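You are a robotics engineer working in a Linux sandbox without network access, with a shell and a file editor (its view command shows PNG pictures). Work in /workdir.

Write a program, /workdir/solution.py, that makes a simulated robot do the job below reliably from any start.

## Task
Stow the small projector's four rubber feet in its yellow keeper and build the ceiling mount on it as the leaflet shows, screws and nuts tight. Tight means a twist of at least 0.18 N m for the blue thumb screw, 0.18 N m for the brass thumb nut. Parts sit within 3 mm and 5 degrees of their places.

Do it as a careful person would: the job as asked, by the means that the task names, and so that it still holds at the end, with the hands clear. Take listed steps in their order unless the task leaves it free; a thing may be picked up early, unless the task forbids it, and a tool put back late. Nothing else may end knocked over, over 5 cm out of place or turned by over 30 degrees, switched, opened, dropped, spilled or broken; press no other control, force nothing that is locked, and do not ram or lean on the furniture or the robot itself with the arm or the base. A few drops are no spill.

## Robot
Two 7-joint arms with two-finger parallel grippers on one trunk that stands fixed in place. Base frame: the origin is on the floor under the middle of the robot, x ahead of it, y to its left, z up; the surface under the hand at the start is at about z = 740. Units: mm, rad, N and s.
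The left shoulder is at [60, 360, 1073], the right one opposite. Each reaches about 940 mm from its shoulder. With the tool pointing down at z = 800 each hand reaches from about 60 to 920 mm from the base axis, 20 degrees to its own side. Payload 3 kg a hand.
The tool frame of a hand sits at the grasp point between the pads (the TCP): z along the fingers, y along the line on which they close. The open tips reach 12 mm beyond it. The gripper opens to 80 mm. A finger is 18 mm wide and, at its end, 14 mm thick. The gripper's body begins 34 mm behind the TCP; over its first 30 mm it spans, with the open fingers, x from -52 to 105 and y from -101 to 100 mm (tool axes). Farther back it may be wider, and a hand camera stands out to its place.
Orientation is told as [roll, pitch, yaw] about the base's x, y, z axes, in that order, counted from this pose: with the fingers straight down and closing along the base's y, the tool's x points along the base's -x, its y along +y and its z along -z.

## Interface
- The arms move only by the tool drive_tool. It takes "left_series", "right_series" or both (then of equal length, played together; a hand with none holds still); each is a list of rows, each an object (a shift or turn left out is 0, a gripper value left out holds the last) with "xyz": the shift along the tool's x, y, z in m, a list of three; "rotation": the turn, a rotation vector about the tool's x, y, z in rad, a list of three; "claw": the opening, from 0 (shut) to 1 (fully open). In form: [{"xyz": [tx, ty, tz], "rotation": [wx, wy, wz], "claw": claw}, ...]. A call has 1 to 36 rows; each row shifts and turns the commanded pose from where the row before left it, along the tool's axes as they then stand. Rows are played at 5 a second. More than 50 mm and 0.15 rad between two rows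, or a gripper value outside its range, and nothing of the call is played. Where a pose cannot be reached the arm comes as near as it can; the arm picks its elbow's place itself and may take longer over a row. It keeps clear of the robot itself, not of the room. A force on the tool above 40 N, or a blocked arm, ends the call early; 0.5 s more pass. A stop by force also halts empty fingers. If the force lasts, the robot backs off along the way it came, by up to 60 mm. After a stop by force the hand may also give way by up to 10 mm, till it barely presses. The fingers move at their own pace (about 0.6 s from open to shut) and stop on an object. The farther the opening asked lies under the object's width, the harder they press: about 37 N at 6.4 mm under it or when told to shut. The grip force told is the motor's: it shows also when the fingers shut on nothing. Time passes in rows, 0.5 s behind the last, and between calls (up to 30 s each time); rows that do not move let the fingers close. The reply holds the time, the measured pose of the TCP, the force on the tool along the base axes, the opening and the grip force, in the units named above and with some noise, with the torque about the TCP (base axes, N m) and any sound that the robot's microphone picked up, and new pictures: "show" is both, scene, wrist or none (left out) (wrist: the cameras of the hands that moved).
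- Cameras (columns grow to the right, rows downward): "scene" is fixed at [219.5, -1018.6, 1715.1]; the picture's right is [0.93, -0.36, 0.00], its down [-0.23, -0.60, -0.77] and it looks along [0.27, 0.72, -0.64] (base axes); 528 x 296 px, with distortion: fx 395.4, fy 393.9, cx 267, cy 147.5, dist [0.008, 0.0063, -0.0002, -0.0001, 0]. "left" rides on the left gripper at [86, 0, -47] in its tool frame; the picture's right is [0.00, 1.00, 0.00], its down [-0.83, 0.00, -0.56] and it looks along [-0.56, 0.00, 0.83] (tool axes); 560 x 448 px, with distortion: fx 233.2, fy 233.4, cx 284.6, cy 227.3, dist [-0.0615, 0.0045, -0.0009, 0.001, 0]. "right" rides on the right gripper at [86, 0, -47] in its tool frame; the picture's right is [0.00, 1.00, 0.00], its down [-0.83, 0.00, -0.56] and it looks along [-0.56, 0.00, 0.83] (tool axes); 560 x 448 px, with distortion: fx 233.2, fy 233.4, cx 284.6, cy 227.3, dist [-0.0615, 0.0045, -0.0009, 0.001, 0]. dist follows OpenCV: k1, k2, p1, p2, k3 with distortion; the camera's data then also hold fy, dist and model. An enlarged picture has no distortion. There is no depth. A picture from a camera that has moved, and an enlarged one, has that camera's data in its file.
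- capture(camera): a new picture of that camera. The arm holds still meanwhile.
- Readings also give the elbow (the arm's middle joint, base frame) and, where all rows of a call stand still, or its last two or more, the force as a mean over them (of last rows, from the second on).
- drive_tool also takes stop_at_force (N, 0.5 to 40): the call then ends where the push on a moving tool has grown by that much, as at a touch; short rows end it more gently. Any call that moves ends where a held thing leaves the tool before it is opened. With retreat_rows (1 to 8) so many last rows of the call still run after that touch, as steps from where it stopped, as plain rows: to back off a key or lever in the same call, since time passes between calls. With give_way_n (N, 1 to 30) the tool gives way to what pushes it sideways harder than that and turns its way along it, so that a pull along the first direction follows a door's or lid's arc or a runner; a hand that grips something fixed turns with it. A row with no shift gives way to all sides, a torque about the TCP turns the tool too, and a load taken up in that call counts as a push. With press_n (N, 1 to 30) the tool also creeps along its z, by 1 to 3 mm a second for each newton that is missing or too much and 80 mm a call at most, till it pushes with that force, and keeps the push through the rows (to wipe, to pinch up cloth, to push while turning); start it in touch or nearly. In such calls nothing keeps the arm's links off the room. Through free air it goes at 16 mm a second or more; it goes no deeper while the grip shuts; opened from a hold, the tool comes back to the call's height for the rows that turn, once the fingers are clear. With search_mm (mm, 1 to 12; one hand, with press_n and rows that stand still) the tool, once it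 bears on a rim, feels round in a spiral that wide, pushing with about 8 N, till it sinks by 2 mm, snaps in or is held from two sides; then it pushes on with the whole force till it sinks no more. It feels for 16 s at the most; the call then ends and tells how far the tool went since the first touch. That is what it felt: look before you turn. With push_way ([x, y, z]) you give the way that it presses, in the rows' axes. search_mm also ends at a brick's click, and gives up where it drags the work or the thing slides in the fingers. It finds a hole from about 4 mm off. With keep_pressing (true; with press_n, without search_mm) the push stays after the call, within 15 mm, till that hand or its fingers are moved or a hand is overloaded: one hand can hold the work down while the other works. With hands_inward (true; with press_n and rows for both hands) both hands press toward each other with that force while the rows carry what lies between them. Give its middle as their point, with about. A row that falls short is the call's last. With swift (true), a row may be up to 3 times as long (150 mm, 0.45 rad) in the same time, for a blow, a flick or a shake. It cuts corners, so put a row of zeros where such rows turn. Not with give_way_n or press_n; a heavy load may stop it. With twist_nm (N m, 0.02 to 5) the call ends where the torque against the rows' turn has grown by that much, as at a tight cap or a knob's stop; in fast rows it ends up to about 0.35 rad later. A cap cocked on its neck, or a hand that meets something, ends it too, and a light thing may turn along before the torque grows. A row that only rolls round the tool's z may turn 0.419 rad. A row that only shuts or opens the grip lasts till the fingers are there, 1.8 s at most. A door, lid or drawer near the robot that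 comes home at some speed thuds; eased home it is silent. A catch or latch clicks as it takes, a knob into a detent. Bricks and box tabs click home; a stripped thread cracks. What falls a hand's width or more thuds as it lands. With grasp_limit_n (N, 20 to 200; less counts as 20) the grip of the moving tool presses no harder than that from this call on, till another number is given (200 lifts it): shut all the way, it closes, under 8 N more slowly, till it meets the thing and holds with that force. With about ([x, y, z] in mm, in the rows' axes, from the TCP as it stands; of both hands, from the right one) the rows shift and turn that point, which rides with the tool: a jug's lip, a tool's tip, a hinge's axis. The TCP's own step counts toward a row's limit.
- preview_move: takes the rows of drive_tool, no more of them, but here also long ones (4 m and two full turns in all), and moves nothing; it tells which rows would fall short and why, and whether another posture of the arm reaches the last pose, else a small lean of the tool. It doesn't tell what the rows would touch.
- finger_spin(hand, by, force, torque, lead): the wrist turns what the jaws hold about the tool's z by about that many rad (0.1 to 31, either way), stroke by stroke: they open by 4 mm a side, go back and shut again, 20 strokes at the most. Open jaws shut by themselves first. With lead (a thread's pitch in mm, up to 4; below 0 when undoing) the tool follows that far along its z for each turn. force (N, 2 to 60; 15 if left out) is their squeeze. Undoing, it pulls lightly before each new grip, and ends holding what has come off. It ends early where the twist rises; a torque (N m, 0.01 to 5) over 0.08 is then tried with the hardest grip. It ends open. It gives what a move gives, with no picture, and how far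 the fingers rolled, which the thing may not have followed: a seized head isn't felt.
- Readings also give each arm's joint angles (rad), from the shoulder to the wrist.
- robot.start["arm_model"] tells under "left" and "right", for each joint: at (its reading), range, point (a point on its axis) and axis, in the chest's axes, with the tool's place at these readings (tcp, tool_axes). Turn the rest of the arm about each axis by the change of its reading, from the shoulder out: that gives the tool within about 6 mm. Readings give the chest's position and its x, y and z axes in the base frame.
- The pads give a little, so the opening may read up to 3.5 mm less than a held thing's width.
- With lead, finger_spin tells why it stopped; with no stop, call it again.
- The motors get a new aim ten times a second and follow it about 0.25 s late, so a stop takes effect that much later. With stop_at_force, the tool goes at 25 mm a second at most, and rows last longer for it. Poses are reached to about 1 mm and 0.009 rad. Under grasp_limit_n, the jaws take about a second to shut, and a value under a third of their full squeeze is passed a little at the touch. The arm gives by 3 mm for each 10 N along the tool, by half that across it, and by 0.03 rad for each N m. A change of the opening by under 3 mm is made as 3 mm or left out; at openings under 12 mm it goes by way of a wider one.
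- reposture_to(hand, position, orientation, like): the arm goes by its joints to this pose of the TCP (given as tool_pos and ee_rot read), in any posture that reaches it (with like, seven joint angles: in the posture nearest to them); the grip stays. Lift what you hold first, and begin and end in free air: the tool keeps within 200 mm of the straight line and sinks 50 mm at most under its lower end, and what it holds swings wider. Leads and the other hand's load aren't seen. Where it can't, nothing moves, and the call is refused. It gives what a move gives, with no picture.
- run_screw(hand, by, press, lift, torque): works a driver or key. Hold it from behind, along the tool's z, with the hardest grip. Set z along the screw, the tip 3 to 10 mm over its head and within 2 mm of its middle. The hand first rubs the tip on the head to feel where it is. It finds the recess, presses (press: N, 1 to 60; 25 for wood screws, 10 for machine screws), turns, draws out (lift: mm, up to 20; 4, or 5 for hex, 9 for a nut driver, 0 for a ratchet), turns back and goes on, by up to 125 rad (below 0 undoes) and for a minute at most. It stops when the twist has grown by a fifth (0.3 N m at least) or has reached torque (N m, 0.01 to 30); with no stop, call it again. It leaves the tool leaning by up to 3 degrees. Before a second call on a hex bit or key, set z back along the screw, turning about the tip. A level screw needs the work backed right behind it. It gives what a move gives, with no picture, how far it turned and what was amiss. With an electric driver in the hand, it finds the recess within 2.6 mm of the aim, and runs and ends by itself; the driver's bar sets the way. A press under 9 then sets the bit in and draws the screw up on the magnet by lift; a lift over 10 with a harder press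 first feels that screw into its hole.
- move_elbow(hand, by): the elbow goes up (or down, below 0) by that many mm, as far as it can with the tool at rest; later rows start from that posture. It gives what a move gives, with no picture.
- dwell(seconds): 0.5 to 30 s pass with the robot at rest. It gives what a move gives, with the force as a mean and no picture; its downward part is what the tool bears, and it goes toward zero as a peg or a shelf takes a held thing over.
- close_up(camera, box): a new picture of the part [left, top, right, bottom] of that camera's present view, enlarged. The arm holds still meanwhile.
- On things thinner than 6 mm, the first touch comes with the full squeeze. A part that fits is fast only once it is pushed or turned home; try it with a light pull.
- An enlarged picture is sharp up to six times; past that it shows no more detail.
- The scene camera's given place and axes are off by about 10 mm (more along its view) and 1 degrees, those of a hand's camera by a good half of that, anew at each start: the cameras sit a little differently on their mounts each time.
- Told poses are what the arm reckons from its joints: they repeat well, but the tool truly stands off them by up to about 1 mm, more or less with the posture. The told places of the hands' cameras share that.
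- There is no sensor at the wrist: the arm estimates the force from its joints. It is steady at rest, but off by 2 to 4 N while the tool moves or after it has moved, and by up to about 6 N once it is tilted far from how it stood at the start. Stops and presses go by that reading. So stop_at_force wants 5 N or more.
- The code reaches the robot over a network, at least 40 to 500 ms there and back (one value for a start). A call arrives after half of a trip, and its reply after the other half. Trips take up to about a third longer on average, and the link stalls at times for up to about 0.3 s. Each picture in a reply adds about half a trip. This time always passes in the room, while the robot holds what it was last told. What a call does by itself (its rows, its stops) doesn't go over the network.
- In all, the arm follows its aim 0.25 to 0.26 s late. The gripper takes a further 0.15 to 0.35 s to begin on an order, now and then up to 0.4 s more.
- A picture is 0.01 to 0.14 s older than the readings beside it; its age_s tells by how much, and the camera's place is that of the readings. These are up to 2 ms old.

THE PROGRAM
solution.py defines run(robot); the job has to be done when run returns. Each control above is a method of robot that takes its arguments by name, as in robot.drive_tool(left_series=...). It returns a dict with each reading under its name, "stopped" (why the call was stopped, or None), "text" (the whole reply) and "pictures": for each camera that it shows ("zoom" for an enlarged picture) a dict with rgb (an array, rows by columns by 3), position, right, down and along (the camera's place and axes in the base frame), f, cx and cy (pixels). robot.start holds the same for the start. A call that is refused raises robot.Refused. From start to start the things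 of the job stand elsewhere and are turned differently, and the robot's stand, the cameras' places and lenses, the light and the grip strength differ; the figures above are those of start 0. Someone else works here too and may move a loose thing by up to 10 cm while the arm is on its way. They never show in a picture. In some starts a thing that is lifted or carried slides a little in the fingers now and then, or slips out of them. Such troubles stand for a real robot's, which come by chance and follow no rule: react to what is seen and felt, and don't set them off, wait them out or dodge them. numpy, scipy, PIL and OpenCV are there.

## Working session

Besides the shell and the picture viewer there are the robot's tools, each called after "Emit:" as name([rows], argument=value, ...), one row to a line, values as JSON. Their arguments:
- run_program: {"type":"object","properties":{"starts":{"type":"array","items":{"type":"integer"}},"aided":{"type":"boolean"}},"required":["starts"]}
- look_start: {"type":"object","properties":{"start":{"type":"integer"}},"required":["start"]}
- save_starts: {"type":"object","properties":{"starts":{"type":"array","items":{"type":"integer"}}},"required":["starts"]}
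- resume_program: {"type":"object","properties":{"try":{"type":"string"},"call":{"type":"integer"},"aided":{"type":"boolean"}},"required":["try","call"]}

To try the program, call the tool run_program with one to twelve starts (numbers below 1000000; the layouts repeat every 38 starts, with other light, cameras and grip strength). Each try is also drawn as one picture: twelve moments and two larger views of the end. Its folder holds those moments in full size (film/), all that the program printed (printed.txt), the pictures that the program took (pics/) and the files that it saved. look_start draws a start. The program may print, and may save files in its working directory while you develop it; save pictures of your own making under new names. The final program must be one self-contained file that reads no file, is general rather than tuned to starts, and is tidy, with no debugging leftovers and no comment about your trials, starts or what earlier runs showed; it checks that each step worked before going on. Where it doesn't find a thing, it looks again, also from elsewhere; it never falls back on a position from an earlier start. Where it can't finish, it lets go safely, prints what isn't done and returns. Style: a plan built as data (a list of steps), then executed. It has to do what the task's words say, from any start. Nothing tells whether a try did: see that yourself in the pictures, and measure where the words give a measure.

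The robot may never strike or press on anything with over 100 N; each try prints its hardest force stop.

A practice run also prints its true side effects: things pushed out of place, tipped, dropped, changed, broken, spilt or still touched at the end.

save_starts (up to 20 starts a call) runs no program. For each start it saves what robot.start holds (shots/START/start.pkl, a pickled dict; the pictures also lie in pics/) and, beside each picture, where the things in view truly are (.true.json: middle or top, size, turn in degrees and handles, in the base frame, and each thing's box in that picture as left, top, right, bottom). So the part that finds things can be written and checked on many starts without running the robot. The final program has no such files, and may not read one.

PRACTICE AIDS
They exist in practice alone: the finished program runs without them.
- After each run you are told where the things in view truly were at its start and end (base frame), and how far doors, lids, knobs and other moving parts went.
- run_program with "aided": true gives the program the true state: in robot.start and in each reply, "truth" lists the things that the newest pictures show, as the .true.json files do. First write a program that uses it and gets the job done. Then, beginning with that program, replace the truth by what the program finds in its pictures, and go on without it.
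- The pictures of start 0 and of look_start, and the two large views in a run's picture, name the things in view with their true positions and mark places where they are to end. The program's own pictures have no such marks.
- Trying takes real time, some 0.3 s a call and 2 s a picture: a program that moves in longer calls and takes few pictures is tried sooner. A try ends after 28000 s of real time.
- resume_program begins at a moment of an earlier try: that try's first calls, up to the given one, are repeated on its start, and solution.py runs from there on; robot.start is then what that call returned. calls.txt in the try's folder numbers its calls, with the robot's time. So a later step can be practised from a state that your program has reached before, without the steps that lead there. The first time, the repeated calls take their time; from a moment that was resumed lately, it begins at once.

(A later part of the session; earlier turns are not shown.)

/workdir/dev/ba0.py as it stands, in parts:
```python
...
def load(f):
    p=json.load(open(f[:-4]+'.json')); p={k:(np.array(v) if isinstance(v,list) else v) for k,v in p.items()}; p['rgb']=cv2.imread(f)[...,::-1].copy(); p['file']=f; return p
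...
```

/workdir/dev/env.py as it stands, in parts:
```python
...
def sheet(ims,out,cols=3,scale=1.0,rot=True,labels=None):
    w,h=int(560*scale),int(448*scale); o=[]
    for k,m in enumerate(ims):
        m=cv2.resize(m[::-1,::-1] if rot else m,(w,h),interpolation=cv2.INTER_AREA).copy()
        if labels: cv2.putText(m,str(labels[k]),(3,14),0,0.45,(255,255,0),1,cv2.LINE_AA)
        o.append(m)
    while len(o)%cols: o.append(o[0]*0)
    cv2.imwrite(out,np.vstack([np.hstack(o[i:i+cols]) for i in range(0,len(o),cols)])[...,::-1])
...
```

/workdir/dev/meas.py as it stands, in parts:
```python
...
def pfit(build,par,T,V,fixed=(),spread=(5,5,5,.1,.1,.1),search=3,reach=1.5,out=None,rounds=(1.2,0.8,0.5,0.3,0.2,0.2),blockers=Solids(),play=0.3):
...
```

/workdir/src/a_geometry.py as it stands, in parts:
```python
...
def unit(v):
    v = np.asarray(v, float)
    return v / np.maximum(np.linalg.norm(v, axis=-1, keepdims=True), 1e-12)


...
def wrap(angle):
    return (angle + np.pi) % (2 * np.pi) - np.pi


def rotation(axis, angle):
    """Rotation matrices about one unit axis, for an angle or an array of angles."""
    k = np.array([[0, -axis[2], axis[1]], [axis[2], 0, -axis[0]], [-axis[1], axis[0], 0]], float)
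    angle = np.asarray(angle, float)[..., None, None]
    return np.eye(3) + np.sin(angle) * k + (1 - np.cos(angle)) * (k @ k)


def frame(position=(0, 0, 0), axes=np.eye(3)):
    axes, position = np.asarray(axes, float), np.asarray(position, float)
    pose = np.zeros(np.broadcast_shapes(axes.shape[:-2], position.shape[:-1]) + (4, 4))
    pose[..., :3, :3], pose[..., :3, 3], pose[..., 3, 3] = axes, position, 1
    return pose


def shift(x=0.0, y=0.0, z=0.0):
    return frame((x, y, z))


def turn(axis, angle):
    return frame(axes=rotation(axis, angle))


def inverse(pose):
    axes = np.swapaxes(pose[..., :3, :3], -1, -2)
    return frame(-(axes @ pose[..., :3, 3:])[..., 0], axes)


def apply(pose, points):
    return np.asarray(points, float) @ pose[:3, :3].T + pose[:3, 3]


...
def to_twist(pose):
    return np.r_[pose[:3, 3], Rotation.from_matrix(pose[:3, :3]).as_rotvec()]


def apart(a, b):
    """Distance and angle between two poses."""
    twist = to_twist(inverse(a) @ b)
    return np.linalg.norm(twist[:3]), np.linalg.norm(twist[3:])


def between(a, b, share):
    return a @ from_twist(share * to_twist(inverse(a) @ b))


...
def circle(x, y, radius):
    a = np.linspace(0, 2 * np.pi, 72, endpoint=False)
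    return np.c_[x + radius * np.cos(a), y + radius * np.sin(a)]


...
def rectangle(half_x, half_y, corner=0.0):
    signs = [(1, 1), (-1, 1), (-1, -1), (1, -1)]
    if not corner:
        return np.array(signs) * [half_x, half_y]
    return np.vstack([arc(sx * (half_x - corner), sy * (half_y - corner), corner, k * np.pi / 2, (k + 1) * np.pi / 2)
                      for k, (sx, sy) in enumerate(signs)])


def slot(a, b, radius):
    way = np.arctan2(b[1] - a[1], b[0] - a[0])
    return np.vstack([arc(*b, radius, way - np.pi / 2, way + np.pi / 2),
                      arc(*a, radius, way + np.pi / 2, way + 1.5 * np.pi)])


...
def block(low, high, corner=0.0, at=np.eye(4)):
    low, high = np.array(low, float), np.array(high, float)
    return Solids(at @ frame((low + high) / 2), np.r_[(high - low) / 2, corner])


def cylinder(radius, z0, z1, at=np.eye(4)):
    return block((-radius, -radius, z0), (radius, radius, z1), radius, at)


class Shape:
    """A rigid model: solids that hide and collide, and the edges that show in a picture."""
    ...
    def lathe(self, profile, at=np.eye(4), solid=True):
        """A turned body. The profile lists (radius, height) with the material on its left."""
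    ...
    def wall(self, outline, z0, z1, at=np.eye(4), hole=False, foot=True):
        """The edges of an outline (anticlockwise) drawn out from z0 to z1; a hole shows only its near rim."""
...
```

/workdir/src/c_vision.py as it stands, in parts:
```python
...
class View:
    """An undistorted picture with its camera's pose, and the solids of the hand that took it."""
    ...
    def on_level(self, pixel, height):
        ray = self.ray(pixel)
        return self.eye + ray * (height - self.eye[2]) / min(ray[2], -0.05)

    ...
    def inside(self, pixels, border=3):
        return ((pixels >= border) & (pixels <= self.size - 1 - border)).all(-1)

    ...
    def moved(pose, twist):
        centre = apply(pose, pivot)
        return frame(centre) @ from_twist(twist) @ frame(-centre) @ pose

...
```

View /workdir/m1.png

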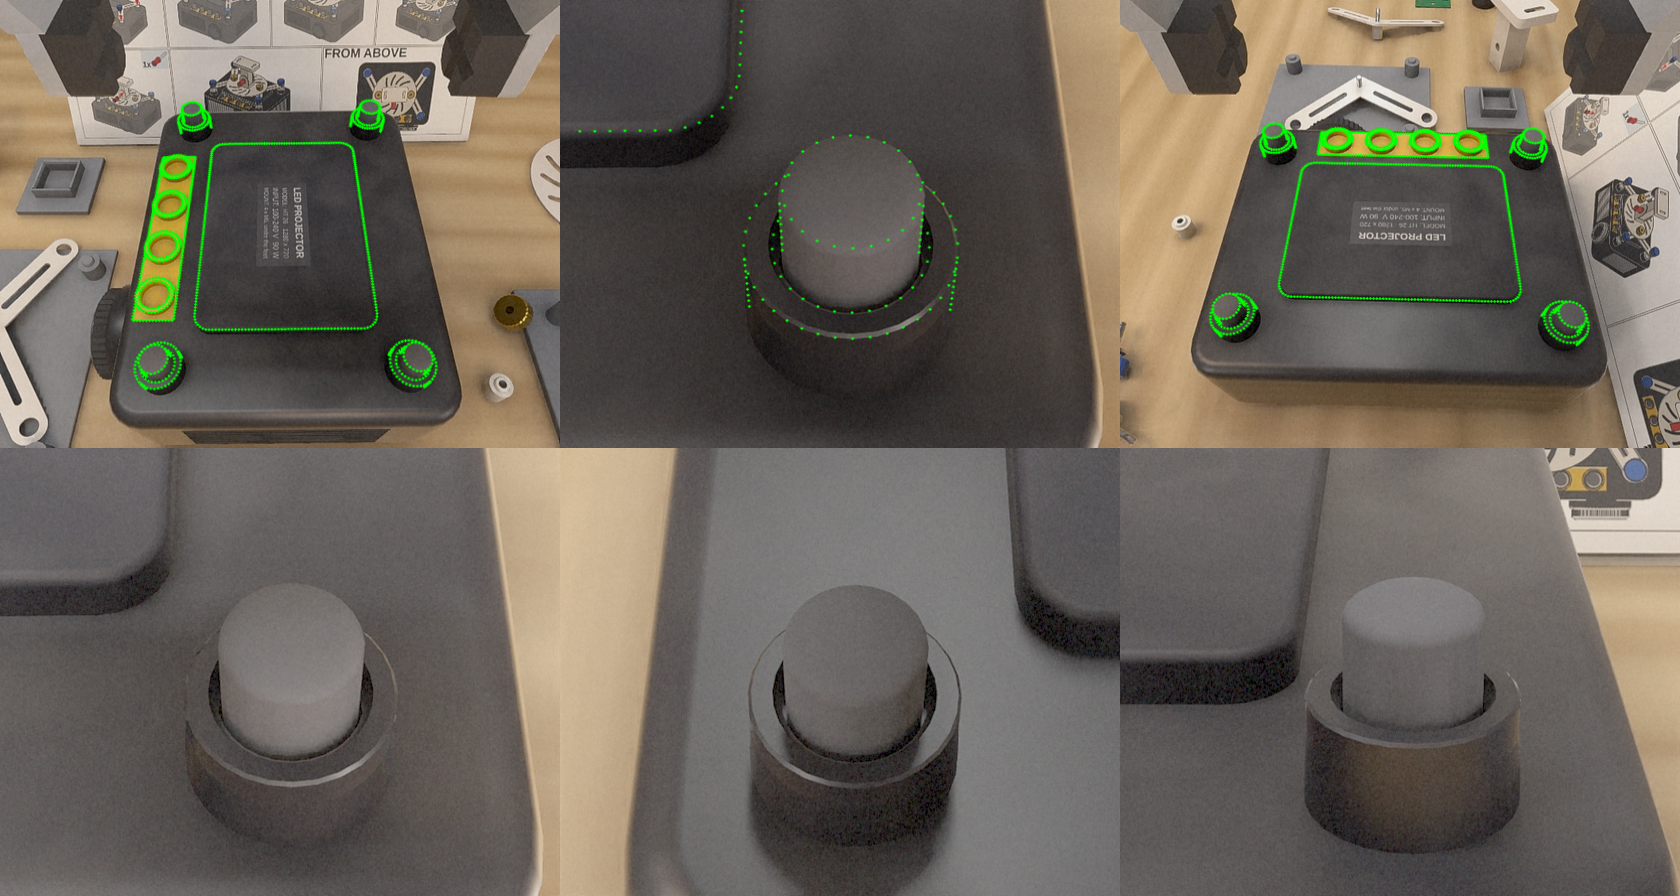

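```bash
cd /workdir
cat > src/b_models.py <<'E'
# ------------------------------------------------------------------------------------------------ models

SOCKETS = [(100, 72), (100, -72), (-100, -72), (-100, 72)]
RINGS = [(x, -82.5) for x in (-54, -18, 18, 54)]
DECK, PLATEAU, RING_FLOOR, SOCKET_FLOOR = 80.0, 88.0, 82.5, 89.0
ARM_TOP, DISC_TOP, STUD_X = 108.0, 111.0, 56.0
CHEEK, PIN_HEIGHT = 18.6, 27.0


def keeper_shape():
    shape = Shape(1.5).box((-69, -95.5, RING_FLOOR - 0.5), (69, -69.5, RING_FLOOR), foot=False)
    for x, y in RINGS:
        shape.lathe([(12, 0), (12, 5.5), (9.6, 5.5), (9.6, 0)], shift(x, y, RING_FLOOR), solid=False)
        shape.add(cylinder(12, 0, 5.5, shift(x, y, RING_FLOOR)))
    return shape


def projector_shape():
    shape = keeper_shape().add(block((-130, -105, 0), (130, 105, DECK - 3), 14),
                               block((-126, -101, DECK - 3), (126, 101, DECK), 14),
                               block((-77.5, -56, DECK), (77.5, 56, PLATEAU), 10),
                               cylinder(35, 105, 127, shift(72, 0, 42) @ turn(X, np.pi / 2)))
    for x, y in SOCKETS:
        shape.lathe([(12.8, DECK), (12.8, 94), (9.4, 94), (9.4, 93)], shift(x, y))
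    return shape


def foot_shape():
    return Shape(1.0).lathe([(0, 0), (6.8, 0), (7.8, 0.4), (8.2, 1.4), (8.2, 15.6), (7.8, 16.6), (6.8, 17), (0, 17)])


def spacer_shape():
    return Shape(1.0).lathe([(2.95, 1), (2.95, 0), (7.5, 0), (8.35, 0.9), (8.35, 16), (5.6, 16), (4.7, 18.5),
                             (2.95, 18.5), (2.95, 17.5)])


def screw_shape():
    return Shape(1.0).lathe([(0, -22), (1.9, -22), (2.4, -21.1), (2.4, 0), (8.5, 0), (8.5, 2), (5, 2), (5, 7),
                             (12.3, 7), (12.9, 7.8), (12.9, 18.2), (12.3, 19), (0, 19)])


def nut_shape():
    return Shape(1.0).lathe([(3, 1), (3, 0), (7, 0), (7, 4), (12.3, 4), (12.9, 4.7), (12.9, 13.3), (12.3, 14),
                             (3, 14), (3, 13)])


def pin_shape():
    return Shape(1.0).lathe([(0, -46), (1.7, -46), (3.55, -42), (3.55, 0), (9, 0), (9, 3), (7.45, 7), (7.45, 22),
                             (9, 26), (9, 29), (8, 30), (0, 30)])


def arm_shape():
    hole, width = np.array([44.0, 72.0]), 11.5
    a, quarter = np.arctan2(hole[1], hole[0]), np.pi / 2
    shape = Shape(1.5).wall(np.vstack([arc(hole[0], -hole[1], width, -a - quarter, quarter - a), [[width / np.sin(a), 0]],
                                       arc(*hole, width, a - quarter, a + quarter),
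                                       arc(0, 0, width, a + quarter, 3 * quarter - a)]), -3, 0)
    for side in (-1, 1):
        end = hole * [1, side]
        shape.wall(circle(*end, 6), -3, 0, hole=True).wall(slot(0.24 * end, 0.75 * end, 2.6), -3, 0, hole=True)
        shape.add(block((-width, -width, -3), (np.hypot(*hole) + width, width, 0), width, turn(Z, side * a)))
    return shape.lathe([(2.95, 0), (2.95, 14.7), (2.35, 15.5), (0, 15.5)]).add(block((-5, -7, -20), (5, 7, -3)))


def disc_shape():
    shape = Shape(2.0).lathe([(0, -3), (75, -3), (75, 0), (0, 0)])
    for half in (np.eye(4), turn(Z, np.pi)):
        cheek = half @ turn(X, np.pi / 2)
        shape.wall(circle(STUD_X, 0, 4.3), -3, 0, half, hole=True)
        shape.wall(np.vstack([[[-18.5, 0], [18.5, 0]], arc(0, 27, 18.5, 0, np.pi)]), 15.7, CHEEK, cheek)
        shape.wall(circle(0, PIN_HEIGHT, 4.5), 15.7, CHEEK, cheek, hole=True)
        shape.add(block((-18.5, 0, 15.7), (18.5, 27, CHEEK), 0, cheek), cylinder(18.5, 15.7, CHEEK, cheek @ shift(y=27)))
        shape.box((15.7, -15.7, 0), (18.5, 15.7, 12), at=half)
    return shape


def post_shape():
    shape = Shape(2.0).box((-45, -25, 77), (45, 25, 88), 7).box((-14.8, -14.8, 0), (14.8, 14.8, 77))
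    for x in (-32, 32):
        shape.wall(slot((x, -9), (x, 9), 3.5), 77, 88, hole=True)
    return shape.wall(circle(0, 0, 4.6), -14.8, 14.8, shift(z=PIN_HEIGHT) @ turn(X, np.pi / 2), hole=True)


def screw_tray_shape():
    shape = Shape(3.0).box((-75, -95, 0), (75, 95, 8))
    for y in (-67.5, -22.5, 22.5, 67.5):
        shape.lathe([(7, 8), (7, 34), (3.5, 34), (3.5, 33)], shift(49, y)).add(cylinder(2.5, 8, 13, shift(1, y)))
    return shape.add(cylinder(2.5, 8, 13, shift(-49, 22.5)), cylinder(2.5, 8, 13, shift(-49, 67.5)),
                     block((-34, -63, 8), (-11, -42, 26)))


def arm_tray_shape():
    shape = Shape(3.0).box((-94, -73, 0), (94, 73, 6))
    for x, y in rectangle(71, 57.5):
        shape.lathe([(10, 6), (10, 24), (0, 24)], shift(x, y)).add(cylinder(5, 24, 27, shift(x, y)))
    return shape


def stand_shape():
    return Shape(2.0).box((-35, -35, 0), (35, 35, 6)).box((-18.5, -18.5, 6), (18.5, 18.5, 18), foot=False)


def leaflet_shape():
    board = turn(Y, rad(27))
    return Shape(6.0).wall(rectangle(150, 212) + [150, 0], -1, 0, board @ turn(Y, -np.pi / 2), foot=False).add(
        block((0, -212, 0), (6, 212, 300), 0, board))


E
cat > src/d_arm.py <<'E'
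# -------------------------------------------------------------------------------------------- kinematics

def spin(axis, angle, v):
    c, s = np.cos(angle)[..., None], np.sin(angle)[..., None]
    return v * c + np.cross(axis, v) * s + axis * (v @ axis)[..., None] * (1 - c)


def angle_about(axis, a, b):
    return np.arctan2(np.cross(a, b) @ axis, dot(a, b) - (a @ axis) * (b @ axis))


def two_turns(first, second, p, q):
    """Both pairs of angles about two square axes that take p to q (second, then first); NaN where none does."""
    a, b = q @ first, p @ second
    rest = dot(p, p) - a * a - b * b
    rest = np.sqrt(np.where(rest >= 0, rest, np.nan)) * np.reshape([1, -1], (2,) + (1,) * rest.ndim)
    middle = a[..., None] * first + b[..., None] * second + rest[..., None] * np.cross(first, second)
    return angle_about(first, middle, q), angle_about(second, p, middle)


def balls(low, high, radius):
    """Spheres (x, y, z, radius) that line a box from inside."""
    steps = [np.linspace(a + radius, b - radius, int(np.ceil((b - a - 2 * radius) / (1.5 * radius))) + 1)
             for a, b in zip(low, high)]
    index = np.indices([len(s) for s in steps]).reshape(3, -1).T
    index = index[((index == 0) | (index == index.max(0))).any(1)]
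    return np.c_[np.array([s[k] for s, k in zip(steps, index.T)]).T, np.full(len(index), radius)]


FINGER_BOXES = [((-8.8, 0, -6), (8.8, 14, 12.2), 3.5), ((-10, 3, -22), (10, 21, -6), 6), ((-11, 5, -36), (11, 27, -20), 7)]
FINGER = np.vstack([balls(*box) for box in FINGER_BOXES])
PALM = np.vstack([balls((-26, -102, -58), (26, 102, -34), 12), balls((-32, -102, -102), (32, 102, -50), 22),
                  balls((-54, -18, -82), (-26, 18, -44), 12), balls((68, -24, -70), (107, 24, -29), 12),
                  [[38, 0, -76, 18], [58, 0, -66, 18], [0, 0, -120, 48], [0, 0, -160, 50], [0, 0, -215, 55]]])
PAD_MIDDLE = 3.4


def finger_balls(gap):
    return np.vstack([(FINGER + [0, gap / 2, 0, 0]) * [1, side, 1, 1] for side in (1, -1)])


def hand_solids(gap):
    """What hides the view of the hand's own camera."""
    return sum((block(low, high, 0, turn(Z, half) @ shift(y=gap / 2)) for low, high, _ in FINGER_BOXES
                for half in (0, np.pi)), block((-26, -102, -100), (26, 102, -34)))


class Arm:
    """A seven-joint arm whose first three axes meet in the shoulder and whose fifth and sixth in the wrist."""

    def __init__(self, model, chest):
        self.zero = np.array(model['at'])
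        self.low, self.high = np.array(model['range']).T
        self.points, self.axes = apply(chest, model['point']), unit(model['axis']) @ chest[:3, :3].T
        self.tool_at_zero = chest @ frame(model['tcp'], np.array(model['tool_axes']).T)
        self.shoulder, self.elbow, self.wrist = self.points[[1, 3, 5]]
        self.easy = np.array([0, 0.3, 0, 1.8, 0, 1.1, (self.low[6] + self.high[6]) / 2])

    def links(self, joints):
        """How each link has moved from the model's posture."""
        poses = [np.eye(4)]
        for k, (point, axis) in enumerate(zip(self.points, self.axes)):
            axes = rotation(axis, joints[..., k] - self.zero[k])
            poses.append(poses[-1] @ frame(point - axes @ point, axes))
        return poses[1:]

    def tool(self, joints):
        return self.links(joints)[6] @ self.tool_at_zero

    def balls(self, joints):
        """Spheres round the forearm and the wrist (postures x spheres x 4)."""
        links = self.links(joints)
        groups = [(3, [self.elbow + share * (self.wrist - self.elbow) for share in (0, 0.25, 0.5, 0.75)], 85),
                  (4, [self.wrist + side * self.axes[5] for side in (-80, -40, 0, 40, 80)], 60)]
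        found = [(np.array(points) @ np.swapaxes(links[k][:, :3, :3], 1, 2) + links[k][:, None, :3, 3], radius)
                 for k, points, radius in groups]
        return np.hstack([np.dstack([points, np.full(points.shape[:2], radius)]) for points, radius in found])

    def strain(self, joints):
        """A cost that grows towards the joints' limits and the stretched elbow; infinite beyond them."""
        room = np.minimum(joints - self.low, self.high - joints)
        room[..., 3] = np.minimum(room[..., 3], joints[..., 3] - 0.58)
        cost = (12 * np.maximum(0.45 - room, 0) ** 2 + [.1, .05, .15, .03, .12, .03, .05] * (joints - self.easy) ** 2).sum(-1)
        return np.where((room > 0.06).all(-1), cost, np.inf)

    def postures(self, poses, near=None, pull=0.0):
        """The easiest posture for each tool pose (pull weighs the way from the near one) and its cost."""
        e, s, w = self.axes, self.shoulder, self.wrist
        moves = poses @ inverse(self.tool_at_zero)
        last = np.linspace(self.low[6] + 0.1, self.high[6] - 0.1, 56) - self.zero[6]
        shoulder = ((s - moves[:, :3, 3])[:, None] @ moves[:, :3, :3])
        shoulder = spin(e[6], last, shoulder - self.points[6]) + self.points[6] - w
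        upper, fore = s - self.elbow, w - self.elbow
        bend = (upper @ upper + fore @ fore - dot(shoulder, shoulder)) / (2 * np.linalg.norm(upper) * np.linalg.norm(fore))
        fourth = wrap(angle_about(e[3], fore, -upper) + np.pi - np.arccos(np.where(np.abs(bend) < 1, bend, np.nan)))
        fifth, sixth = two_turns(e[4], e[5], shoulder, spin(e[3], -fourth, upper) - fore)
        outer = self.in_range(np.stack(np.broadcast_arrays(fourth, fifth, sixth, last), -1), 3)
        valid = ((outer > self.low[3:]) & (outer < self.high[3:])).all(-1)
        which, outer = np.nonzero(valid)[1], outer[valid]
        seen = []
        for v in e[2], e[1]:
            for k in range(3, 7):
                v = spin(e[k], self.zero[k] - outer[:, k - 3], v)
            seen.append((moves[which, :3, :3] @ v[..., None])[..., 0])
        first, second = two_turns(e[0], e[1], np.broadcast_to(e[2], seen[0].shape), seen[0])
        third = angle_about(e[2], e[1], spin(e[1], -second, spin(e[0], -first, seen[1])))
        inner = self.in_range(np.stack([first, second, third], -1), 0).reshape(-1, 3)
        joints, which = np.c_[inner, np.vstack([outer, outer])], np.r_[which, which]
        cost = self.strain(joints) + (pull * ((joints - near) ** 2).sum(-1) if pull else 0)
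        order = np.argsort(-np.nan_to_num(cost, nan=np.inf, posinf=np.inf))
        best, costs = np.tile(self.easy, (len(poses), 1)), np.full(len(poses), np.inf)
        order = order[np.isfinite(cost[order])]
        best[which[order]], costs[which[order]] = joints[order], cost[order]
        return best, costs

    def in_range(self, changes, first):
        span = slice(first, first + changes.shape[-1])
        middle = (self.low[span] + self.high[span]) / 2
        return middle + wrap(self.zero[span] + changes - middle)


E
cat > dev/t.py <<'E'
exec(open('/workdir/dev/env.py').read())
s=pickle.load(open('/workdir/shots/0/start.pkl','rb'))
for h in('right','left'):
    A=Arm(s['arm_model'][h],frame(s['chest position'],np.array(s['chest axes']).T))
    print(A.tool(np.array(s[h+'_joint angles']))[:3].round(3), s['arm_model'][h]['range'][6])
    rng=np.random.default_rng(0); q=A.easy+rng.normal(size=(2000,7))*.5; q=q[np.isfinite(A.strain(q))]; P=A.tool(q)
    t=time.time(); Q,c=A.postures(P); print(len(q),time.time()-t,np.isfinite(c).mean(),np.abs(A.tool(Q)-P)[np.isfinite(c)].max((0,))[:3], np.percentile(c-A.strain(q),[5,50,95,99]))
print(len(FINGER),len(PALM),A.balls(Q[:2]).shape)
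E
python dev/t.py
```

```text
[[  -1.      0.      0.    519.98]
 [   0.      1.     -0.   -176.33]
 [  -0.     -0.     -1.   1057.12]] [-3.64774, 2.07694]
1952 0.13164925575256348 1.0 [[0.   0.   0.   0.06]
 [0.   0.   0.   0.06]
 [0.   0.   0.   0.05]] [-0.12 -0.01  0.1   0.35]
[[  -1.      0.      0.    615.26]
 [   0.      1.      0.    298.04]
 [  -0.      0.     -1.   1097.96]] [-3.64774, 2.07694]
1952 0.12643909454345703 1.0 [[0.   0.   0.   0.09]
 [0.   0.   0.   0.08]
 [0.   0.   0.   0.07]] [-0.12 -0.01  0.1   0.35]
60 82 (2, 9, 4)
```

```bash
cd /workdir; cat > src/e_hand.py <<'E'
# ------------------------------------------------------------------------------------------------- hands

class Setback(Exception):
    """A step did not go as planned and has to be thought over."""


def camera_pose(picture):
    left, _, right = np.linalg.svd(np.array([picture['right'], picture['down'], picture['along']]).T)
    return frame(picture['position'], left @ right)


class Hand:
    """One arm with its gripper and camera."""

    def __init__(self, robot, side, readings):
        self.robot, self.side, self.readings = robot, side, readings
        self.arm = Arm(readings['arm_model'][side], frame(readings['chest position'], np.array(readings['chest axes']).T))
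        picture = readings['pictures'][side]
        self.mount = inverse(self.pose) @ camera_pose(picture)
        self.wide = View(picture, np.eye(4))
        self.bulge = picture['dist'][0]
        self.load = self.hold = None  # the thing in the jaws, and its pose in the tool's frame

    def reading(self, name):
        return np.array(self.readings[f'{self.side}_{name}'], float)

    @property
    def pose(self):
        return frame(self.reading('tool_pos'), Rotation.from_euler('xyz', self.reading('ee_rot')).as_matrix() @ DOWN)

    @property
    def joints(self):
        return self.reading('joint angles')

    @property
    def gap(self):
        return float(self.reading('finger_gap'))

    def call(self, control, **arguments):
        try:
            reply = getattr(self.robot, control)(**arguments)
        except self.robot.Refused as refusal:
            raise Setback(f'{control} was refused: {refusal}') from None
        self.readings.update(reply)
        if self.load:
            self.load.pose = self.pose @ self.hold
        return reply

    def play(self, rows, **options):
        """Play rows; tells why they were stopped, if they were."""
        for k in range(0, len(rows), 36):
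            stopped = self.call('drive_tool', **{f'{self.side}_series': rows[k:k + 36]}, **options)['stopped']
            if stopped:
                return stopped

    def move(self, *poses, step=40.0, rest=0, **options):
        """Go through the poses in straight lines, step mm to the row, then stand still for some rows."""
        rows, here = [], self.pose
        for pose in poses:
            first = here
            distance, angle = apart(first, pose)
            count = max(1, int(np.ceil(max(distance / step, angle / 0.13))))
            for k in range(1, count + 1):
                there = between(first, pose, k / count)
                twist, here = to_twist(inverse(here) @ there), there
                rows.append({'xyz': (twist[:3] / 1000).tolist(), 'rotation': twist[3:].tolist()})
        return self.play(rows + [{'xyz': [0, 0, 0]}] * rest, **options)

    def reposture(self, joints):
        pose = self.arm.tool(joints)
        angles = Rotation.from_matrix(pose[:3, :3] @ DOWN).as_euler('xyz')
        return self.call('reposture_to', hand=self.side, position=pose[:3, 3].tolist(), orientation=angles.tolist(),
                         like=joints.tolist())['stopped']

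    def jaws(self, gap, **options):
        self.play([{'claw': float(np.clip(gap / 80, 0, 1))}], **options)

    def zoom(self, box):
        picture = self.call('close_up', camera=self.side, box=[int(round(v)) for v in box])['pictures']['zoom']
        return View(picture, self.pose @ self.mount, hand_solids(self.gap).moved(self.pose))

    def look(self, point, radius):
        """An enlarged view of a ball in the room, or None where the camera does not face it."""
        local, lens = apply(inverse(self.pose @ self.mount), point), self.wide
        slope = local[:2] / max(local[2], 1.0)
        middle = lens.centre + lens.focal * slope * (1 + self.bulge * min(slope @ slope, 3))
        if not lens.inside(middle, 0):
            return None
        half = lens.size / 2 * np.clip(2 * radius * lens.focal / local[2] / lens.size[1], 1 / 6, 1)
        middle = np.clip(middle, half, lens.size - half)
        return self.zoom(np.r_[middle - half, middle + half])


E
cat > dev/build.sh <<'E'
#!/bin/bash
cd /workdir; cat src/*.py $(for e in "$@"; do echo dev/$e.py; done) > solution.py; python -c "import ast;ast.parse(open('solution.py').read())" && wc -l solution.py
E
chmod +x dev/build.sh
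cat > dev/exp1.py <<'E'
import pickle,time
np.set_printoptions(precision=2,suppress=True,linewidth=170)
def run(robot):
    rd=dict(robot.start); h=Hand(robot,'right',rd); h.mount=pickle.load(open('/workdir/dev/M0.pkl','rb'))['right']
    def tool(p,yaw=0,pitch=0): return frame(p)@turn(Z,yaw)@turn(Y,pitch)@frame(axes=DOWN)
    def go(T):
        q,c=h.arm.postures(T[None],h.joints,0.02); q0=h.joints; t=rd['t']; r=time.time(); s=h.reposture(q[0])
        print('repost dq',q[0]-q0,'dt %.1f real %.1f'%(rd['t']-t,time.time()-r),'qerr %.3f'%abs(h.joints-q[0]).max(),h.pose[:3,3]-T[:3,3],s)
    def mv(T,**k):
        t=rd['t']; r=time.time(); s=h.move(T,**k); print('mv',k,h.pose[:3,3]-T[:3,3],to_twist(h.pose@inverse(T))[3:]*1e3,'F',h.reading('ft_force'),'dt %.1f real %.1f'%(rd['t']-t,time.time()-r),s)
    for T in [tool([520,-200,1000]),tool([520,-210,1000]),tool([600,-400,1000],1.5),tool([600,-400,1000],3.3),tool([700,-200,950],0,-.6),tool([500,-300,950],-1.2,.6),tool([700,-200,950],0)]: go(T)
    for base in (tool([700,-200,950]),tool([560,-330,930],1.2,-.7)):
        go(base)
        for dz,k in [(-40,{}),(-40,{}),(-40,{}),(-55,dict(step=8)),(-55,{}),(-65,dict(step=4)),(-70,dict(step=2,stop_at_force=6)),(-75,dict(step=2,stop_at_force=6)),(-75,dict(rest=2)),(-75,dict(rest=2)),(-75,dict(rest=2)),(-85,dict(rest=2)),(0,dict(rest=2))]: mv(shift(z=dz)@base,**k)
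    V=[]
    for y,p in [(0,0),(1.6,0),(0,-.6),(1.2,-.7)]:
        T=tool([0,0,0],y,p); P=np.array([590,-470,748.]); T=frame(P-apply(T,[0,0,70]))@T
        go(shift(z=120)@T); h.move(T,rest=2); v=h.look(P,32); V.append(('nut',v.rgb,v.focal,v.centre,v.pose)); h.move(shift(z=120)@T)
    pickle.dump(V,open('v.pkl','wb'))
E
dev/build.sh exp1
```

```text
789 solution.py
```

Emit:
run_program(starts=[0])

```text
start 0: the program ran to its end; ended at 89 s after 51 calls; force stops 0; side effects: none; picture: runs/009_start0/film.png
truly, at the start (base frame, mm): small projector middle [672.0, 15.0, 787.0], turned -179.0 degrees; rubber foot middle [772.0, 78.0, 838.0], turned -179.0 degrees; rubber foot middle [773.0, -66.0, 838.0], turned -179.0 degrees; rubber foot middle [572.0, 75.0, 838.0], turned -179.0 degrees; rubber foot middle [573.0, -69.0, 838.0], turned -179.0 degrees; white spacer middle [596.0, -440.0, 749.0], turned -167.0 degrees; white spacer middle [614.0, -403.0, 749.0], turned -74.0 degrees; white spacer middle [580.0, -154.0, 749.0], turned 43.0 degrees; white spacer middle [472.0, 47.0, 749.0], turned 77.0 degrees; mount arm middle [633.0, 389.0, 752.0], turned 80.0 degrees; mount arm middle [621.0, 211.0, 758.0], turned -83.0 degrees; mount disc middle [770.0, -322.0, 764.0], turned 5.0 degrees; drop post middle [795.0, 316.0, 784.0], turned -68.0 degrees; red locking pin middle [551.0, -337.0, 764.0], turned -90.0 degrees; blue thumb screw middle [478.0, -122.0, 753.0], turned -24.0 degrees; blue thumb screw middle [457.0, -68.0, 753.0], turned 94.0 degrees
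truly, at the end (base frame, mm): small projector middle [672.0, 15.0, 787.0], turned -179.0 degrees; rubber foot middle [772.0, 78.0, 838.0], turned -179.0 degrees; rubber foot middle [773.0, -66.0, 838.0], turned -179.0 degrees; rubber foot middle [572.0, 75.0, 838.0], turned -179.0 degrees; rubber foot middle [573.0, -69.0, 838.0], turned -179.0 degrees; white spacer middle [596.0, -440.0, 749.0], turned -167.0 degrees; white spacer middle [614.0, -403.0, 749.0], turned -74.0 degrees; white spacer middle [580.0, -154.0, 749.0], turned 43.0 degrees; white spacer middle [472.0, 47.0, 749.0], turned 77.0 degrees; mount arm middle [633.0, 389.0, 752.0], turned 80.0 degrees; mount arm middle [621.0, 211.0, 758.0], turned -83.0 degrees; mount disc middle [770.0, -322.0, 764.0], turned 5.0 degrees; drop post middle [795.0, 316.0, 784.0], turned -68.0 degrees; red locking pin middle [551.0, -337.0, 764.0], turned -90.0 degrees; blue thumb screw middle [478.0, -122.0, 753.0], turned -24.0 degrees; blue thumb screw middle [457.0, -68.0, 753.0], turned 94.0 degrees
.6] dt 1.1 real 0.5 None
mv {} [0.6 0.5 0. ] [-4.   -0.01  7.  ] F [ 1.4 -0.3 -1.2] dt 1.0 real 0.5 None
mv {'step': 4} [-0.8 -0.3  0.1] [-4.  0. -2.] F [ 1.6  0.7 -2.1] dt 1.4 real 0.5 None
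mv {'step': 2, 'stop_at_force': 6} [ 0.1  0.  -0.8] [ 4.99 -4.01 -2.99] F [ 0.7  0.2 -0.9] dt 1.4 real 0.5 None
mv {'step': 2, 'stop_at_force': 6} [0.5 0.  0.8] [-4. -1. -1.] F [ 1.   0.4 -1.3] dt 1.4 real 0.5 None
mv {'rest': 2} [-0.6  0.2 -0.4] [-4. -1. -1.] F [ 0.9  0.1 -1.2] dt 1.3 real 0.7 None
mv {'rest': 2} [ 0.5 -0.4 -0.3] [8.99 4.02 4.98] F [ 1.1  0.3 -2. ] dt 1.5 real 0.5 None
mv {'rest': 2} [ 0.2 -0.1  0.7] [-4.   -1.99 -3.  ] F [ 0.7  0.4 -1.7] dt 1.3 real 0.5 None
mv {'rest': 2} [-0.6  0.6 -0.6] [-4.    0.01 -3.  ] F [ 1.   0.3 -2. ] dt 1.4 real 0.5 None
mv {'rest': 2} [ 0.5 -0.7  0.3] [5.   2.01 3.99] F [ 1.2 -0.4 -0.9] dt 1.8 real 0.8 None
repost dq [-1.03 -0.36  0.7   0.7   1.08 -0.23 -2.4 ] dt 4.2 real 1.7 qerr 0.113 [ 0.1 -0.1  0.2] None
mv {} [-0.8  0.4 -0.4] [ 1.86 -0.73 -1.  ] F [ 0.6  1.5 -1.6] dt 1.2 real 0.6 None
mv {} [ 0.6 -0.4  0. ] [ 0. -0. -1.] F [ 0.8  1.6 -2. ] dt 1.0 real 0.4 None
mv {} [ 0.5 -0.5 -0.1] [ 0. -0. -1.] F [ 0.8  1.5 -2. ] dt 1.0 real 0.4 None
mv {'step': 8} [-0.5  0.6 -0.1] [0. 0. 8.] F [ 1.3  1.7 -1.4] dt 1.2 real 0.5 None
mv {} [0.4 0.3 0. ] [ 0. -0. -1.] F [ 0.6  1.4 -1.9] dt 1.0 real 0.4 None
mv {'step': 4} [ 0.  -0.3  0.7] [ 0. -0. -1.] F [ 0.5  1.8 -1.3] dt 1.3 real 0.7 None
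mv {'step': 2, 'stop_at_force': 6} [-0.9 -0.2 -0.6] [ 0. -0. -1.] F [ 0.7  1.9 -1.4] dt 1.4 real 0.5 None
mv {'step': 2, 'stop_at_force': 6} [ 0.2  0.1 -0.1] [ 0. -0. -1.] F [ 0.2  1.1 -1. ] dt 1.4 real 0.6 None
mv {'rest': 2} [ 0.5 -0.1  0. ] [ 0. -0. -1.] F [ 0.3  1.2 -1.1] dt 1.4 real 0.5 None
mv {'rest': 2} [-0.4  0.2  0.1] [ 0. -0. -1.] F [ 0.3  1.1 -1. ] dt 1.3 real 0.7 None
mv {'rest': 2} [ 0.4 -0.1 -0.2] [ 0. -0. -1.] F [ 0.3  1.4 -1. ] dt 1.4 real 0.6 None
mv {'rest': 2} [-0.2 -0.3  0.2] [ 0. -0. -1.] F [ 0.6  1.2 -0.3] dt 1.4 real 0.6 None
mv {'rest': 2} [-0.2  0.5 -0.1] [-0.55 -1.43  4.71] F [ 0.7  0.9 -2.2] dt 1.7 real 0.7 None
repost dq [ 0.75  0.07 -0.88 -0.21 -1.01  0.04  1.91] dt 3.6 real 1.6 qerr 0.022 [ 0.3  0.  -0.1] None
repost dq [ 0.06  0.   -0.07 -0.    0.02  0.   -1.61] dt 3.2 real 1.3 qerr 0.015 [ 0.2 -0.3  0.1] None
repost dq [-0.41 -0.07  0.56  0.23  1.73 -0.74 -0.01] dt 3.2 real 1.4 qerr 0.057 [0.42 0.2  0.43] None
repost dq [-0.14  0.16 -0.26 -0.26 -0.94  0.96 -0.41] dt 2.3 real 1.0 qerr 0.005 [-0.46 -0.17 -0.24] None
```

```bash
cd /workdir; head -16 runs/009_start0/printed.txt; cat > dev/exp1.py <<'E'
import pickle,time
np.set_printoptions(precision=2,suppress=True,linewidth=170)
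def run(robot):
    rd=dict(robot.start); h=Hand(robot,'right',rd); h.mount=pickle.load(open('/workdir/dev/M0.pkl','rb'))['right']
    def tool(p,yaw=0,pitch=0): return frame(p)@turn(Z,yaw)@turn(Y,pitch)@frame(axes=DOWN)
    def go(T):
        q,c=h.arm.postures(T[None],h.joints,0.02); s=h.reposture(q[0]); S['aim']=h.arm.tool(q[0]); S['aim']=h.pose
    S={}
    def mv(T,n=1,rest=0,**k):
        tw=to_twist(inverse(S['aim'])@T)/n; S['aim']=T
        h.play([{'xyz':list(tw[:3]/1000),'rotation':list(tw[3:])}]*n+[{'xyz':[0,0,0]}]*rest,**k)
        print('mv',T[:3,3]-base[:3,3],n,rest,k,'err',h.pose[:3,3]-T[:3,3],(to_twist(h.pose@inverse(T))[3:]*1e3).round())
    def dw():
        h.call('dwell',seconds=1); print('   dwell err',h.pose[:3,3]-S['aim'][:3,3])
    for base in (tool([700,-200,950]),tool([560,-330,930],1.2,-.7)):
        go(base); dw()
        mv(shift(z=-40)@base); dw(); dw()
        for z in (-45,-50,-55): mv(shift(z=z)@base,2,2)
        for z in (-57,-59,-61): mv(shift(z=z)@base,2,2)
        for x in (.3,.6,.9,1.2,1.5): mv(shift(x=x,z=-61)@base,1,2)
        for k in range(3): mv(shift(z=-55)@base); mv(shift(z=-61)@base,3,2)
        mv(shift(z=-70)@base,9,0,stop_at_force=6); dw()
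E
dev/build.sh exp1; cat > dev/t.py <<'E'
exec(open('/workdir/dev/env.py').read())
V=pickle.load(open('/workdir/runs/009_start0/v.pkl','rb')); sheet([v[1] for v in V],'/workdir/m1.png',4,.7)
E
python dev/t.py
```

```text
repost dq [-0.59  0.03  0.54  0.1   0.07 -0.15 -0.1 ] dt 1.8 real 0.8 qerr 0.004 [0.4 0.2 0.5] None
repost dq [ 0.18  0.   -0.2   0.01 -0.03 -0.   -0.  ] dt 1.3 real 0.6 qerr 0.014 [ 0.1  0.  -0.3] None
repost dq [-0.5   0.18  0.12 -0.2  -0.11  0.04 -1.81] dt 3.4 real 1.7 qerr 0.005 [-0.2 -0.1  0.1] None
repost dq [ 0.11 -0.   -0.11  0.    0.01 -0.   -1.8 ] dt 3.4 real 1.6 qerr 0.020 [-0.3 -0.3 -0.2] None
repost dq [ 1.32  0.34 -0.98 -0.    0.24 -0.86  3.52] dt 5.8 real 2.4 qerr 0.037 [-0.1  0.   0.2] None
repost dq [-1.72 -0.38  1.39  0.21  0.35  1.04  0.64] dt 3.8 real 1.7 qerr 0.084 [ 0.2 -0.1 -0.1] None
repost dq [ 0.98  0.43 -0.68 -0.64 -0.64 -0.15 -0.5 ] dt 2.6 real 1.1 qerr 0.005 [ 0.   0.6 -0.2] None
repost dq [-0. -0.  0.  0.  0. -0. -0.] dt 1.0 real 0.5 qerr 0.007 [-0.1  0.2  0.2] None
mv {} [0.6 0.1 0.1] [ 5.   -1.99  5.  ] F [ 1.   0.  -1.8] dt 1.1 real 0.5 None
mv {} [-1.  -0.2  0.2] [-3.  0. -2.] F [ 0.8 -0.3 -1.3] dt 1.0 real 0.4 None
mv {} [ 0.6  0.5 -0.9] [-3.  0. -2.] F [ 0.6 -0.1 -1.3] dt 1.0 real 0.4 None
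mv {'step': 8} [ 0.  -0.6  0.6] [ 9.    4.99 -2.02] F [ 1.2  0.3 -0.6] dt 1.1 real 0.5 None
mv {} [0.6 0.5 0. ] [-4.   -0.01  7.  ] F [ 1.4 -0.3 -1.2] dt 1.0 real 0.5 None
mv {'step': 4} [-0.8 -0.3  0.1] [-4.  0. -2.] F [ 1.6  0.7 -2.1] dt 1.4 real 0.5 None
mv {'step': 2, 'stop_at_force': 6} [ 0.1  0.  -0.8] [ 4.99 -4.01 -2.99] F [ 0.7  0.2 -0.9] dt 1.4 real 0.5 None
mv {'step': 2, 'stop_at_force': 6} [0.5 0.  0.8] [-4. -1. -1.] F [ 1.   0.4 -1.3] dt 1.4 real 0.5 None
792 solution.py
```

Emit:
run_program(starts=[0])

```text
start 0: the program ran to its end; ended at 78 s after 48 calls; force stops 0; side effects: none; picture: runs/010_start0/film.png
truly, at the start (base frame, mm): small projector middle [672.0, 15.0, 787.0], turned -179.0 degrees; rubber foot middle [772.0, 78.0, 838.0], turned -179.0 degrees; rubber foot middle [773.0, -66.0, 838.0], turned -179.0 degrees; rubber foot middle [572.0, 75.0, 838.0], turned -179.0 degrees; rubber foot middle [573.0, -69.0, 838.0], turned -179.0 degrees; white spacer middle [596.0, -440.0, 749.0], turned -167.0 degrees; white spacer middle [614.0, -403.0, 749.0], turned -74.0 degrees; white spacer middle [580.0, -154.0, 749.0], turned 43.0 degrees; white spacer middle [472.0, 47.0, 749.0], turned 77.0 degrees; mount arm middle [633.0, 389.0, 752.0], turned 80.0 degrees; mount arm middle [621.0, 211.0, 758.0], turned -83.0 degrees; mount disc middle [770.0, -322.0, 764.0], turned 5.0 degrees; drop post middle [795.0, 316.0, 784.0], turned -68.0 degrees; red locking pin middle [551.0, -337.0, 764.0], turned -90.0 degrees; blue thumb screw middle [478.0, -122.0, 753.0], turned -24.0 degrees; blue thumb screw middle [457.0, -68.0, 753.0], turned 94.0 degrees
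truly, at the end (base frame, mm): small projector middle [672.0, 15.0, 787.0], turned -179.0 degrees; rubber foot middle [772.0, 78.0, 838.0], turned -179.0 degrees; rubber foot middle [773.0, -66.0, 838.0], turned -179.0 degrees; rubber foot middle [572.0, 75.0, 838.0], turned -179.0 degrees; rubber foot middle [573.0, -69.0, 838.0], turned -179.0 degrees; white spacer middle [596.0, -440.0, 749.0], turned -167.0 degrees; white spacer middle [614.0, -403.0, 749.0], turned -74.0 degrees; white spacer middle [580.0, -154.0, 749.0], turned 43.0 degrees; white spacer middle [472.0, 47.0, 749.0], turned 77.0 degrees; mount arm middle [633.0, 389.0, 752.0], turned 80.0 degrees; mount arm middle [621.0, 211.0, 758.0], turned -83.0 degrees; mount disc middle [770.0, -322.0, 764.0], turned 5.0 degrees; drop post middle [795.0, 316.0, 784.0], turned -68.0 degrees; red locking pin middle [551.0, -337.0, 764.0], turned -90.0 degrees; blue thumb screw middle [478.0, -122.0, 753.0], turned -24.0 degrees; blue thumb screw middle [457.0, -68.0, 753.0], turned 94.0 degrees
[  0.   0. -40.] 1 0 {} err [-0.4  0.3 -0.3] [2. 0. 2.]
   dwell err [-0.5  0.3 -0.1]
   dwell err [-0.5  0.2 -0.1]
mv [  0.   0. -45.] 2 2 {} err [-0.4  0.3 -0.1] [2. 0. 2.]
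mv [  0.   0. -50.] 2 2 {} err [-0.5  0.3 -0.2] [2. 0. 2.]
mv [  0.   0. -55.] 2 2 {} err [-0.3  0.1 -0.1] [2. 0. 2.]
mv [  0.   0. -57.] 2 2 {} err [-0.4  0.3 -0.5] [2. 0. 2.]
mv [  0.   0. -59.] 2 2 {} err [-0.4  0.2 -0.5] [2. 0. 2.]
mv [  0.   0. -61.] 2 2 {} err [-0.1  0.2 -0.6] [2. 0. 2.]
mv [  0.3   0.  -61. ] 1 2 {} err [-0.4  0.2 -0.5] [2. 0. 2.]
mv [  0.6   0.  -61. ] 1 2 {} err [-0.7  0.2 -0.5] [2. 0. 2.]
mv [  0.9   0.  -61. ] 1 2 {} err [-0.2 -0.1 -0.5] [2. 0. 2.]
mv [  1.2   0.  -61. ] 1 2 {} err [-0.5 -0.1 -0.4] [2. 0. 2.]
mv [  1.5   0.  -61. ] 1 2 {} err [-0.8 -0.1 -0.4] [2. 0. 2.]
mv [  0.   0. -55.] 1 0 {} err [-0.5  0.3 -1. ] [2. 0. 2.]
mv [  0.   0. -61.] 3 2 {} err [-0.4  0.3 -0.3] [2. 0. 2.]
mv [  0.   0. -55.] 1 0 {} err [-0.5 -0.1 -0.5] [2. 0. 2.]
mv [  0.   0. -61.] 3 2 {} err [-0.1  0.1  0. ] [2. 0. 2.]
mv [  0.   0. -55.] 1 0 {} err [-0.3  0.  -0.5] [2. 0. 2.]
mv [  0.   0. -61.] 3 2 {} err [ 0.  -0.1 -0.3] [2. 0. 2.]
mv [  0.   0. -70.] 9 0 {'stop_at_force': 6} err [-0.1 -0.2 -0.1] [2. 0. 2.]
   dwell err [-0.1 -0.2  0. ]
   dwell err [0.2 0.1 0. ]
mv [  0.   0. -40.] 1 0 {} err [-0.2  0.4  0.2] [ 0. -0.  4.]
   dwell err [ 0.  -0.1  0. ]
   dwell err [ 0.  -0.1  0. ]
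mv [  0.   0. -45.] 2 2 {} err [ 0.8 -0.4  0.4] [1. 1. 2.]
mv [  0.   0. -50.] 2 2 {} err [ 0.7 -0.2 -0.2] [1. 1. 2.]
mv [  0.   0. -55.] 2 2 {} err [ 0.6 -0.3  0. ] [1. 1. 2.]
mv [  0.   0. -57.] 2 2 {} err [ 0.5 -0.4 -0.1] [1. 1. 2.]
mv [  0.   0. -59.] 2 2 {} err [ 0.7 -0.1 -0.2] [1. 1. 2.]
mv [  0.   0. -61.] 2 2 {} err [ 0.8 -0.1  0.1] [1. 1. 2.]
mv [  0.3   0.  -61. ] 1 2 {} err [ 0.5 -0.1  0.1] [1. 1. 2.]
mv [  0.6   0.  -61. ] 1 2 {} err [ 0.2 -0.1  0.1] [1. 1. 2.]
mv [  0.9   0.  -61. ] 1 2 {} err [1.  0.4 0.1] [1. 1. 2.]
mv [  1.2   0.  -61. ] 1 2 {} err [0.7 0.4 0.1] [1. 1. 2.]
mv [  1.5   0.  -61. ] 1 2 {} err [0.4 0.4 0.1] [1. 1. 2.]
mv [  0.   0. -55.] 1 0 {} err [ 1.4 -0.1 -0.5] [1. 1. 2.]
mv [  0.   0. -61.] 3 2 {} err [1.3 0.2 0.5] [1. 1. 2.]
mv [  0.   0. -55.] 1 0 {} err [ 1.1  0.2 -0.2] [1. 1. 2.]
mv [  0.   0. -61.] 3 2 {} err [ 1.3  0.  -0.2] [1. 1. 2.]
mv [  0.   0. -55.] 1 0 {} err [ 1.3 -0.1 -0.1] [-1.  2.  2.]
mv [  0.   0. -61.] 3 2 {} err [ 0.9 -0.1 -0.3] [1. 1. 2.]
mv [  0.   0. -70.] 9 0 {'stop_at_force': 6} err [1.2 0.3 0. ] [1. 1. 2.]
   dwell err [1.2 0.3 0. ]
```

View /workdir/m1.png

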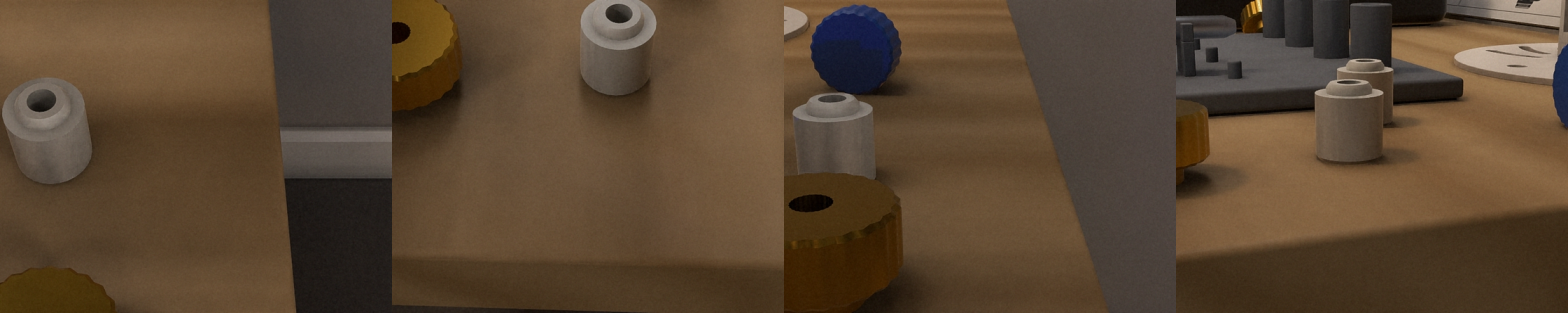

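```bash
cd /workdir
cat > dev/m7.py <<'E'
exec(open('/workdir/dev/meas.py').read())
V=[View(dict(rgb=r,f=f,cx=c[0],cy=c[1]),p) for _,r,f,c,p in pickle.load(open('/workdir/runs/009_start0/v.pkl','rb'))]
c=V[1].on_level(np.array([559-8/.7,447-32/.7]),755); c2=V[2].on_level(np.array([559-(810-784)/.7,447-203/.7]),755); print(c,c2)
for z in (752,754,756,758): print(z,V[1].on_level(np.array([559-8/.7,447-32/.7]),z),V[2].on_level(np.array([559-(810-784)/.7,447-203/.7]),z))
def nut(R=14.,h0=4.,h1=15.,rc=7.,b=3.): return Shape(1.0).lathe([(b,1),(b,0),(rc,0),(rc,h0),(R-.6,h0),(R,h0+.7),(R,h1-.7),(R-.6,h1),(b,h1),(b,h1-1)])
p,T,im=pfit(nut,dict(R=14.,h0=4.,h1=15.,rc=7.,b=3.),frame([*c[:2],740]),V,search=0,spread=(5,5,.3,.001,.001,.001),rounds=(2,2,1.5,1,1,.5,.3,.3))
sheet(im,'/workdir/m1.png',4,.8)
E
python dev/m7.py
```

```text
[ 548.01 -442.67  755.  ] [ 550.18 -443.44  755.  ]
752 [ 546.92 -439.74  752.  ] [ 557.05 -441.85  752.  ]
754 [ 547.64 -441.7   754.  ] [ 552.47 -442.91  754.  ]
756 [ 548.37 -443.65  756.  ] [ 547.89 -443.96  756.  ]
758 [ 549.09 -445.61  758.  ] [ 543.3  -445.02  758.  ]
{'R': 13.33, 'h0': 4.9, 'h1': 15.86, 'rc': 7.55, 'b': 3.23} pos [ 547.44 -444.36  740.13] zaxis [0.   0.01 1.  ] yaw -0.0 res 0.66 drift [0.15 0.1  0.07]
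```

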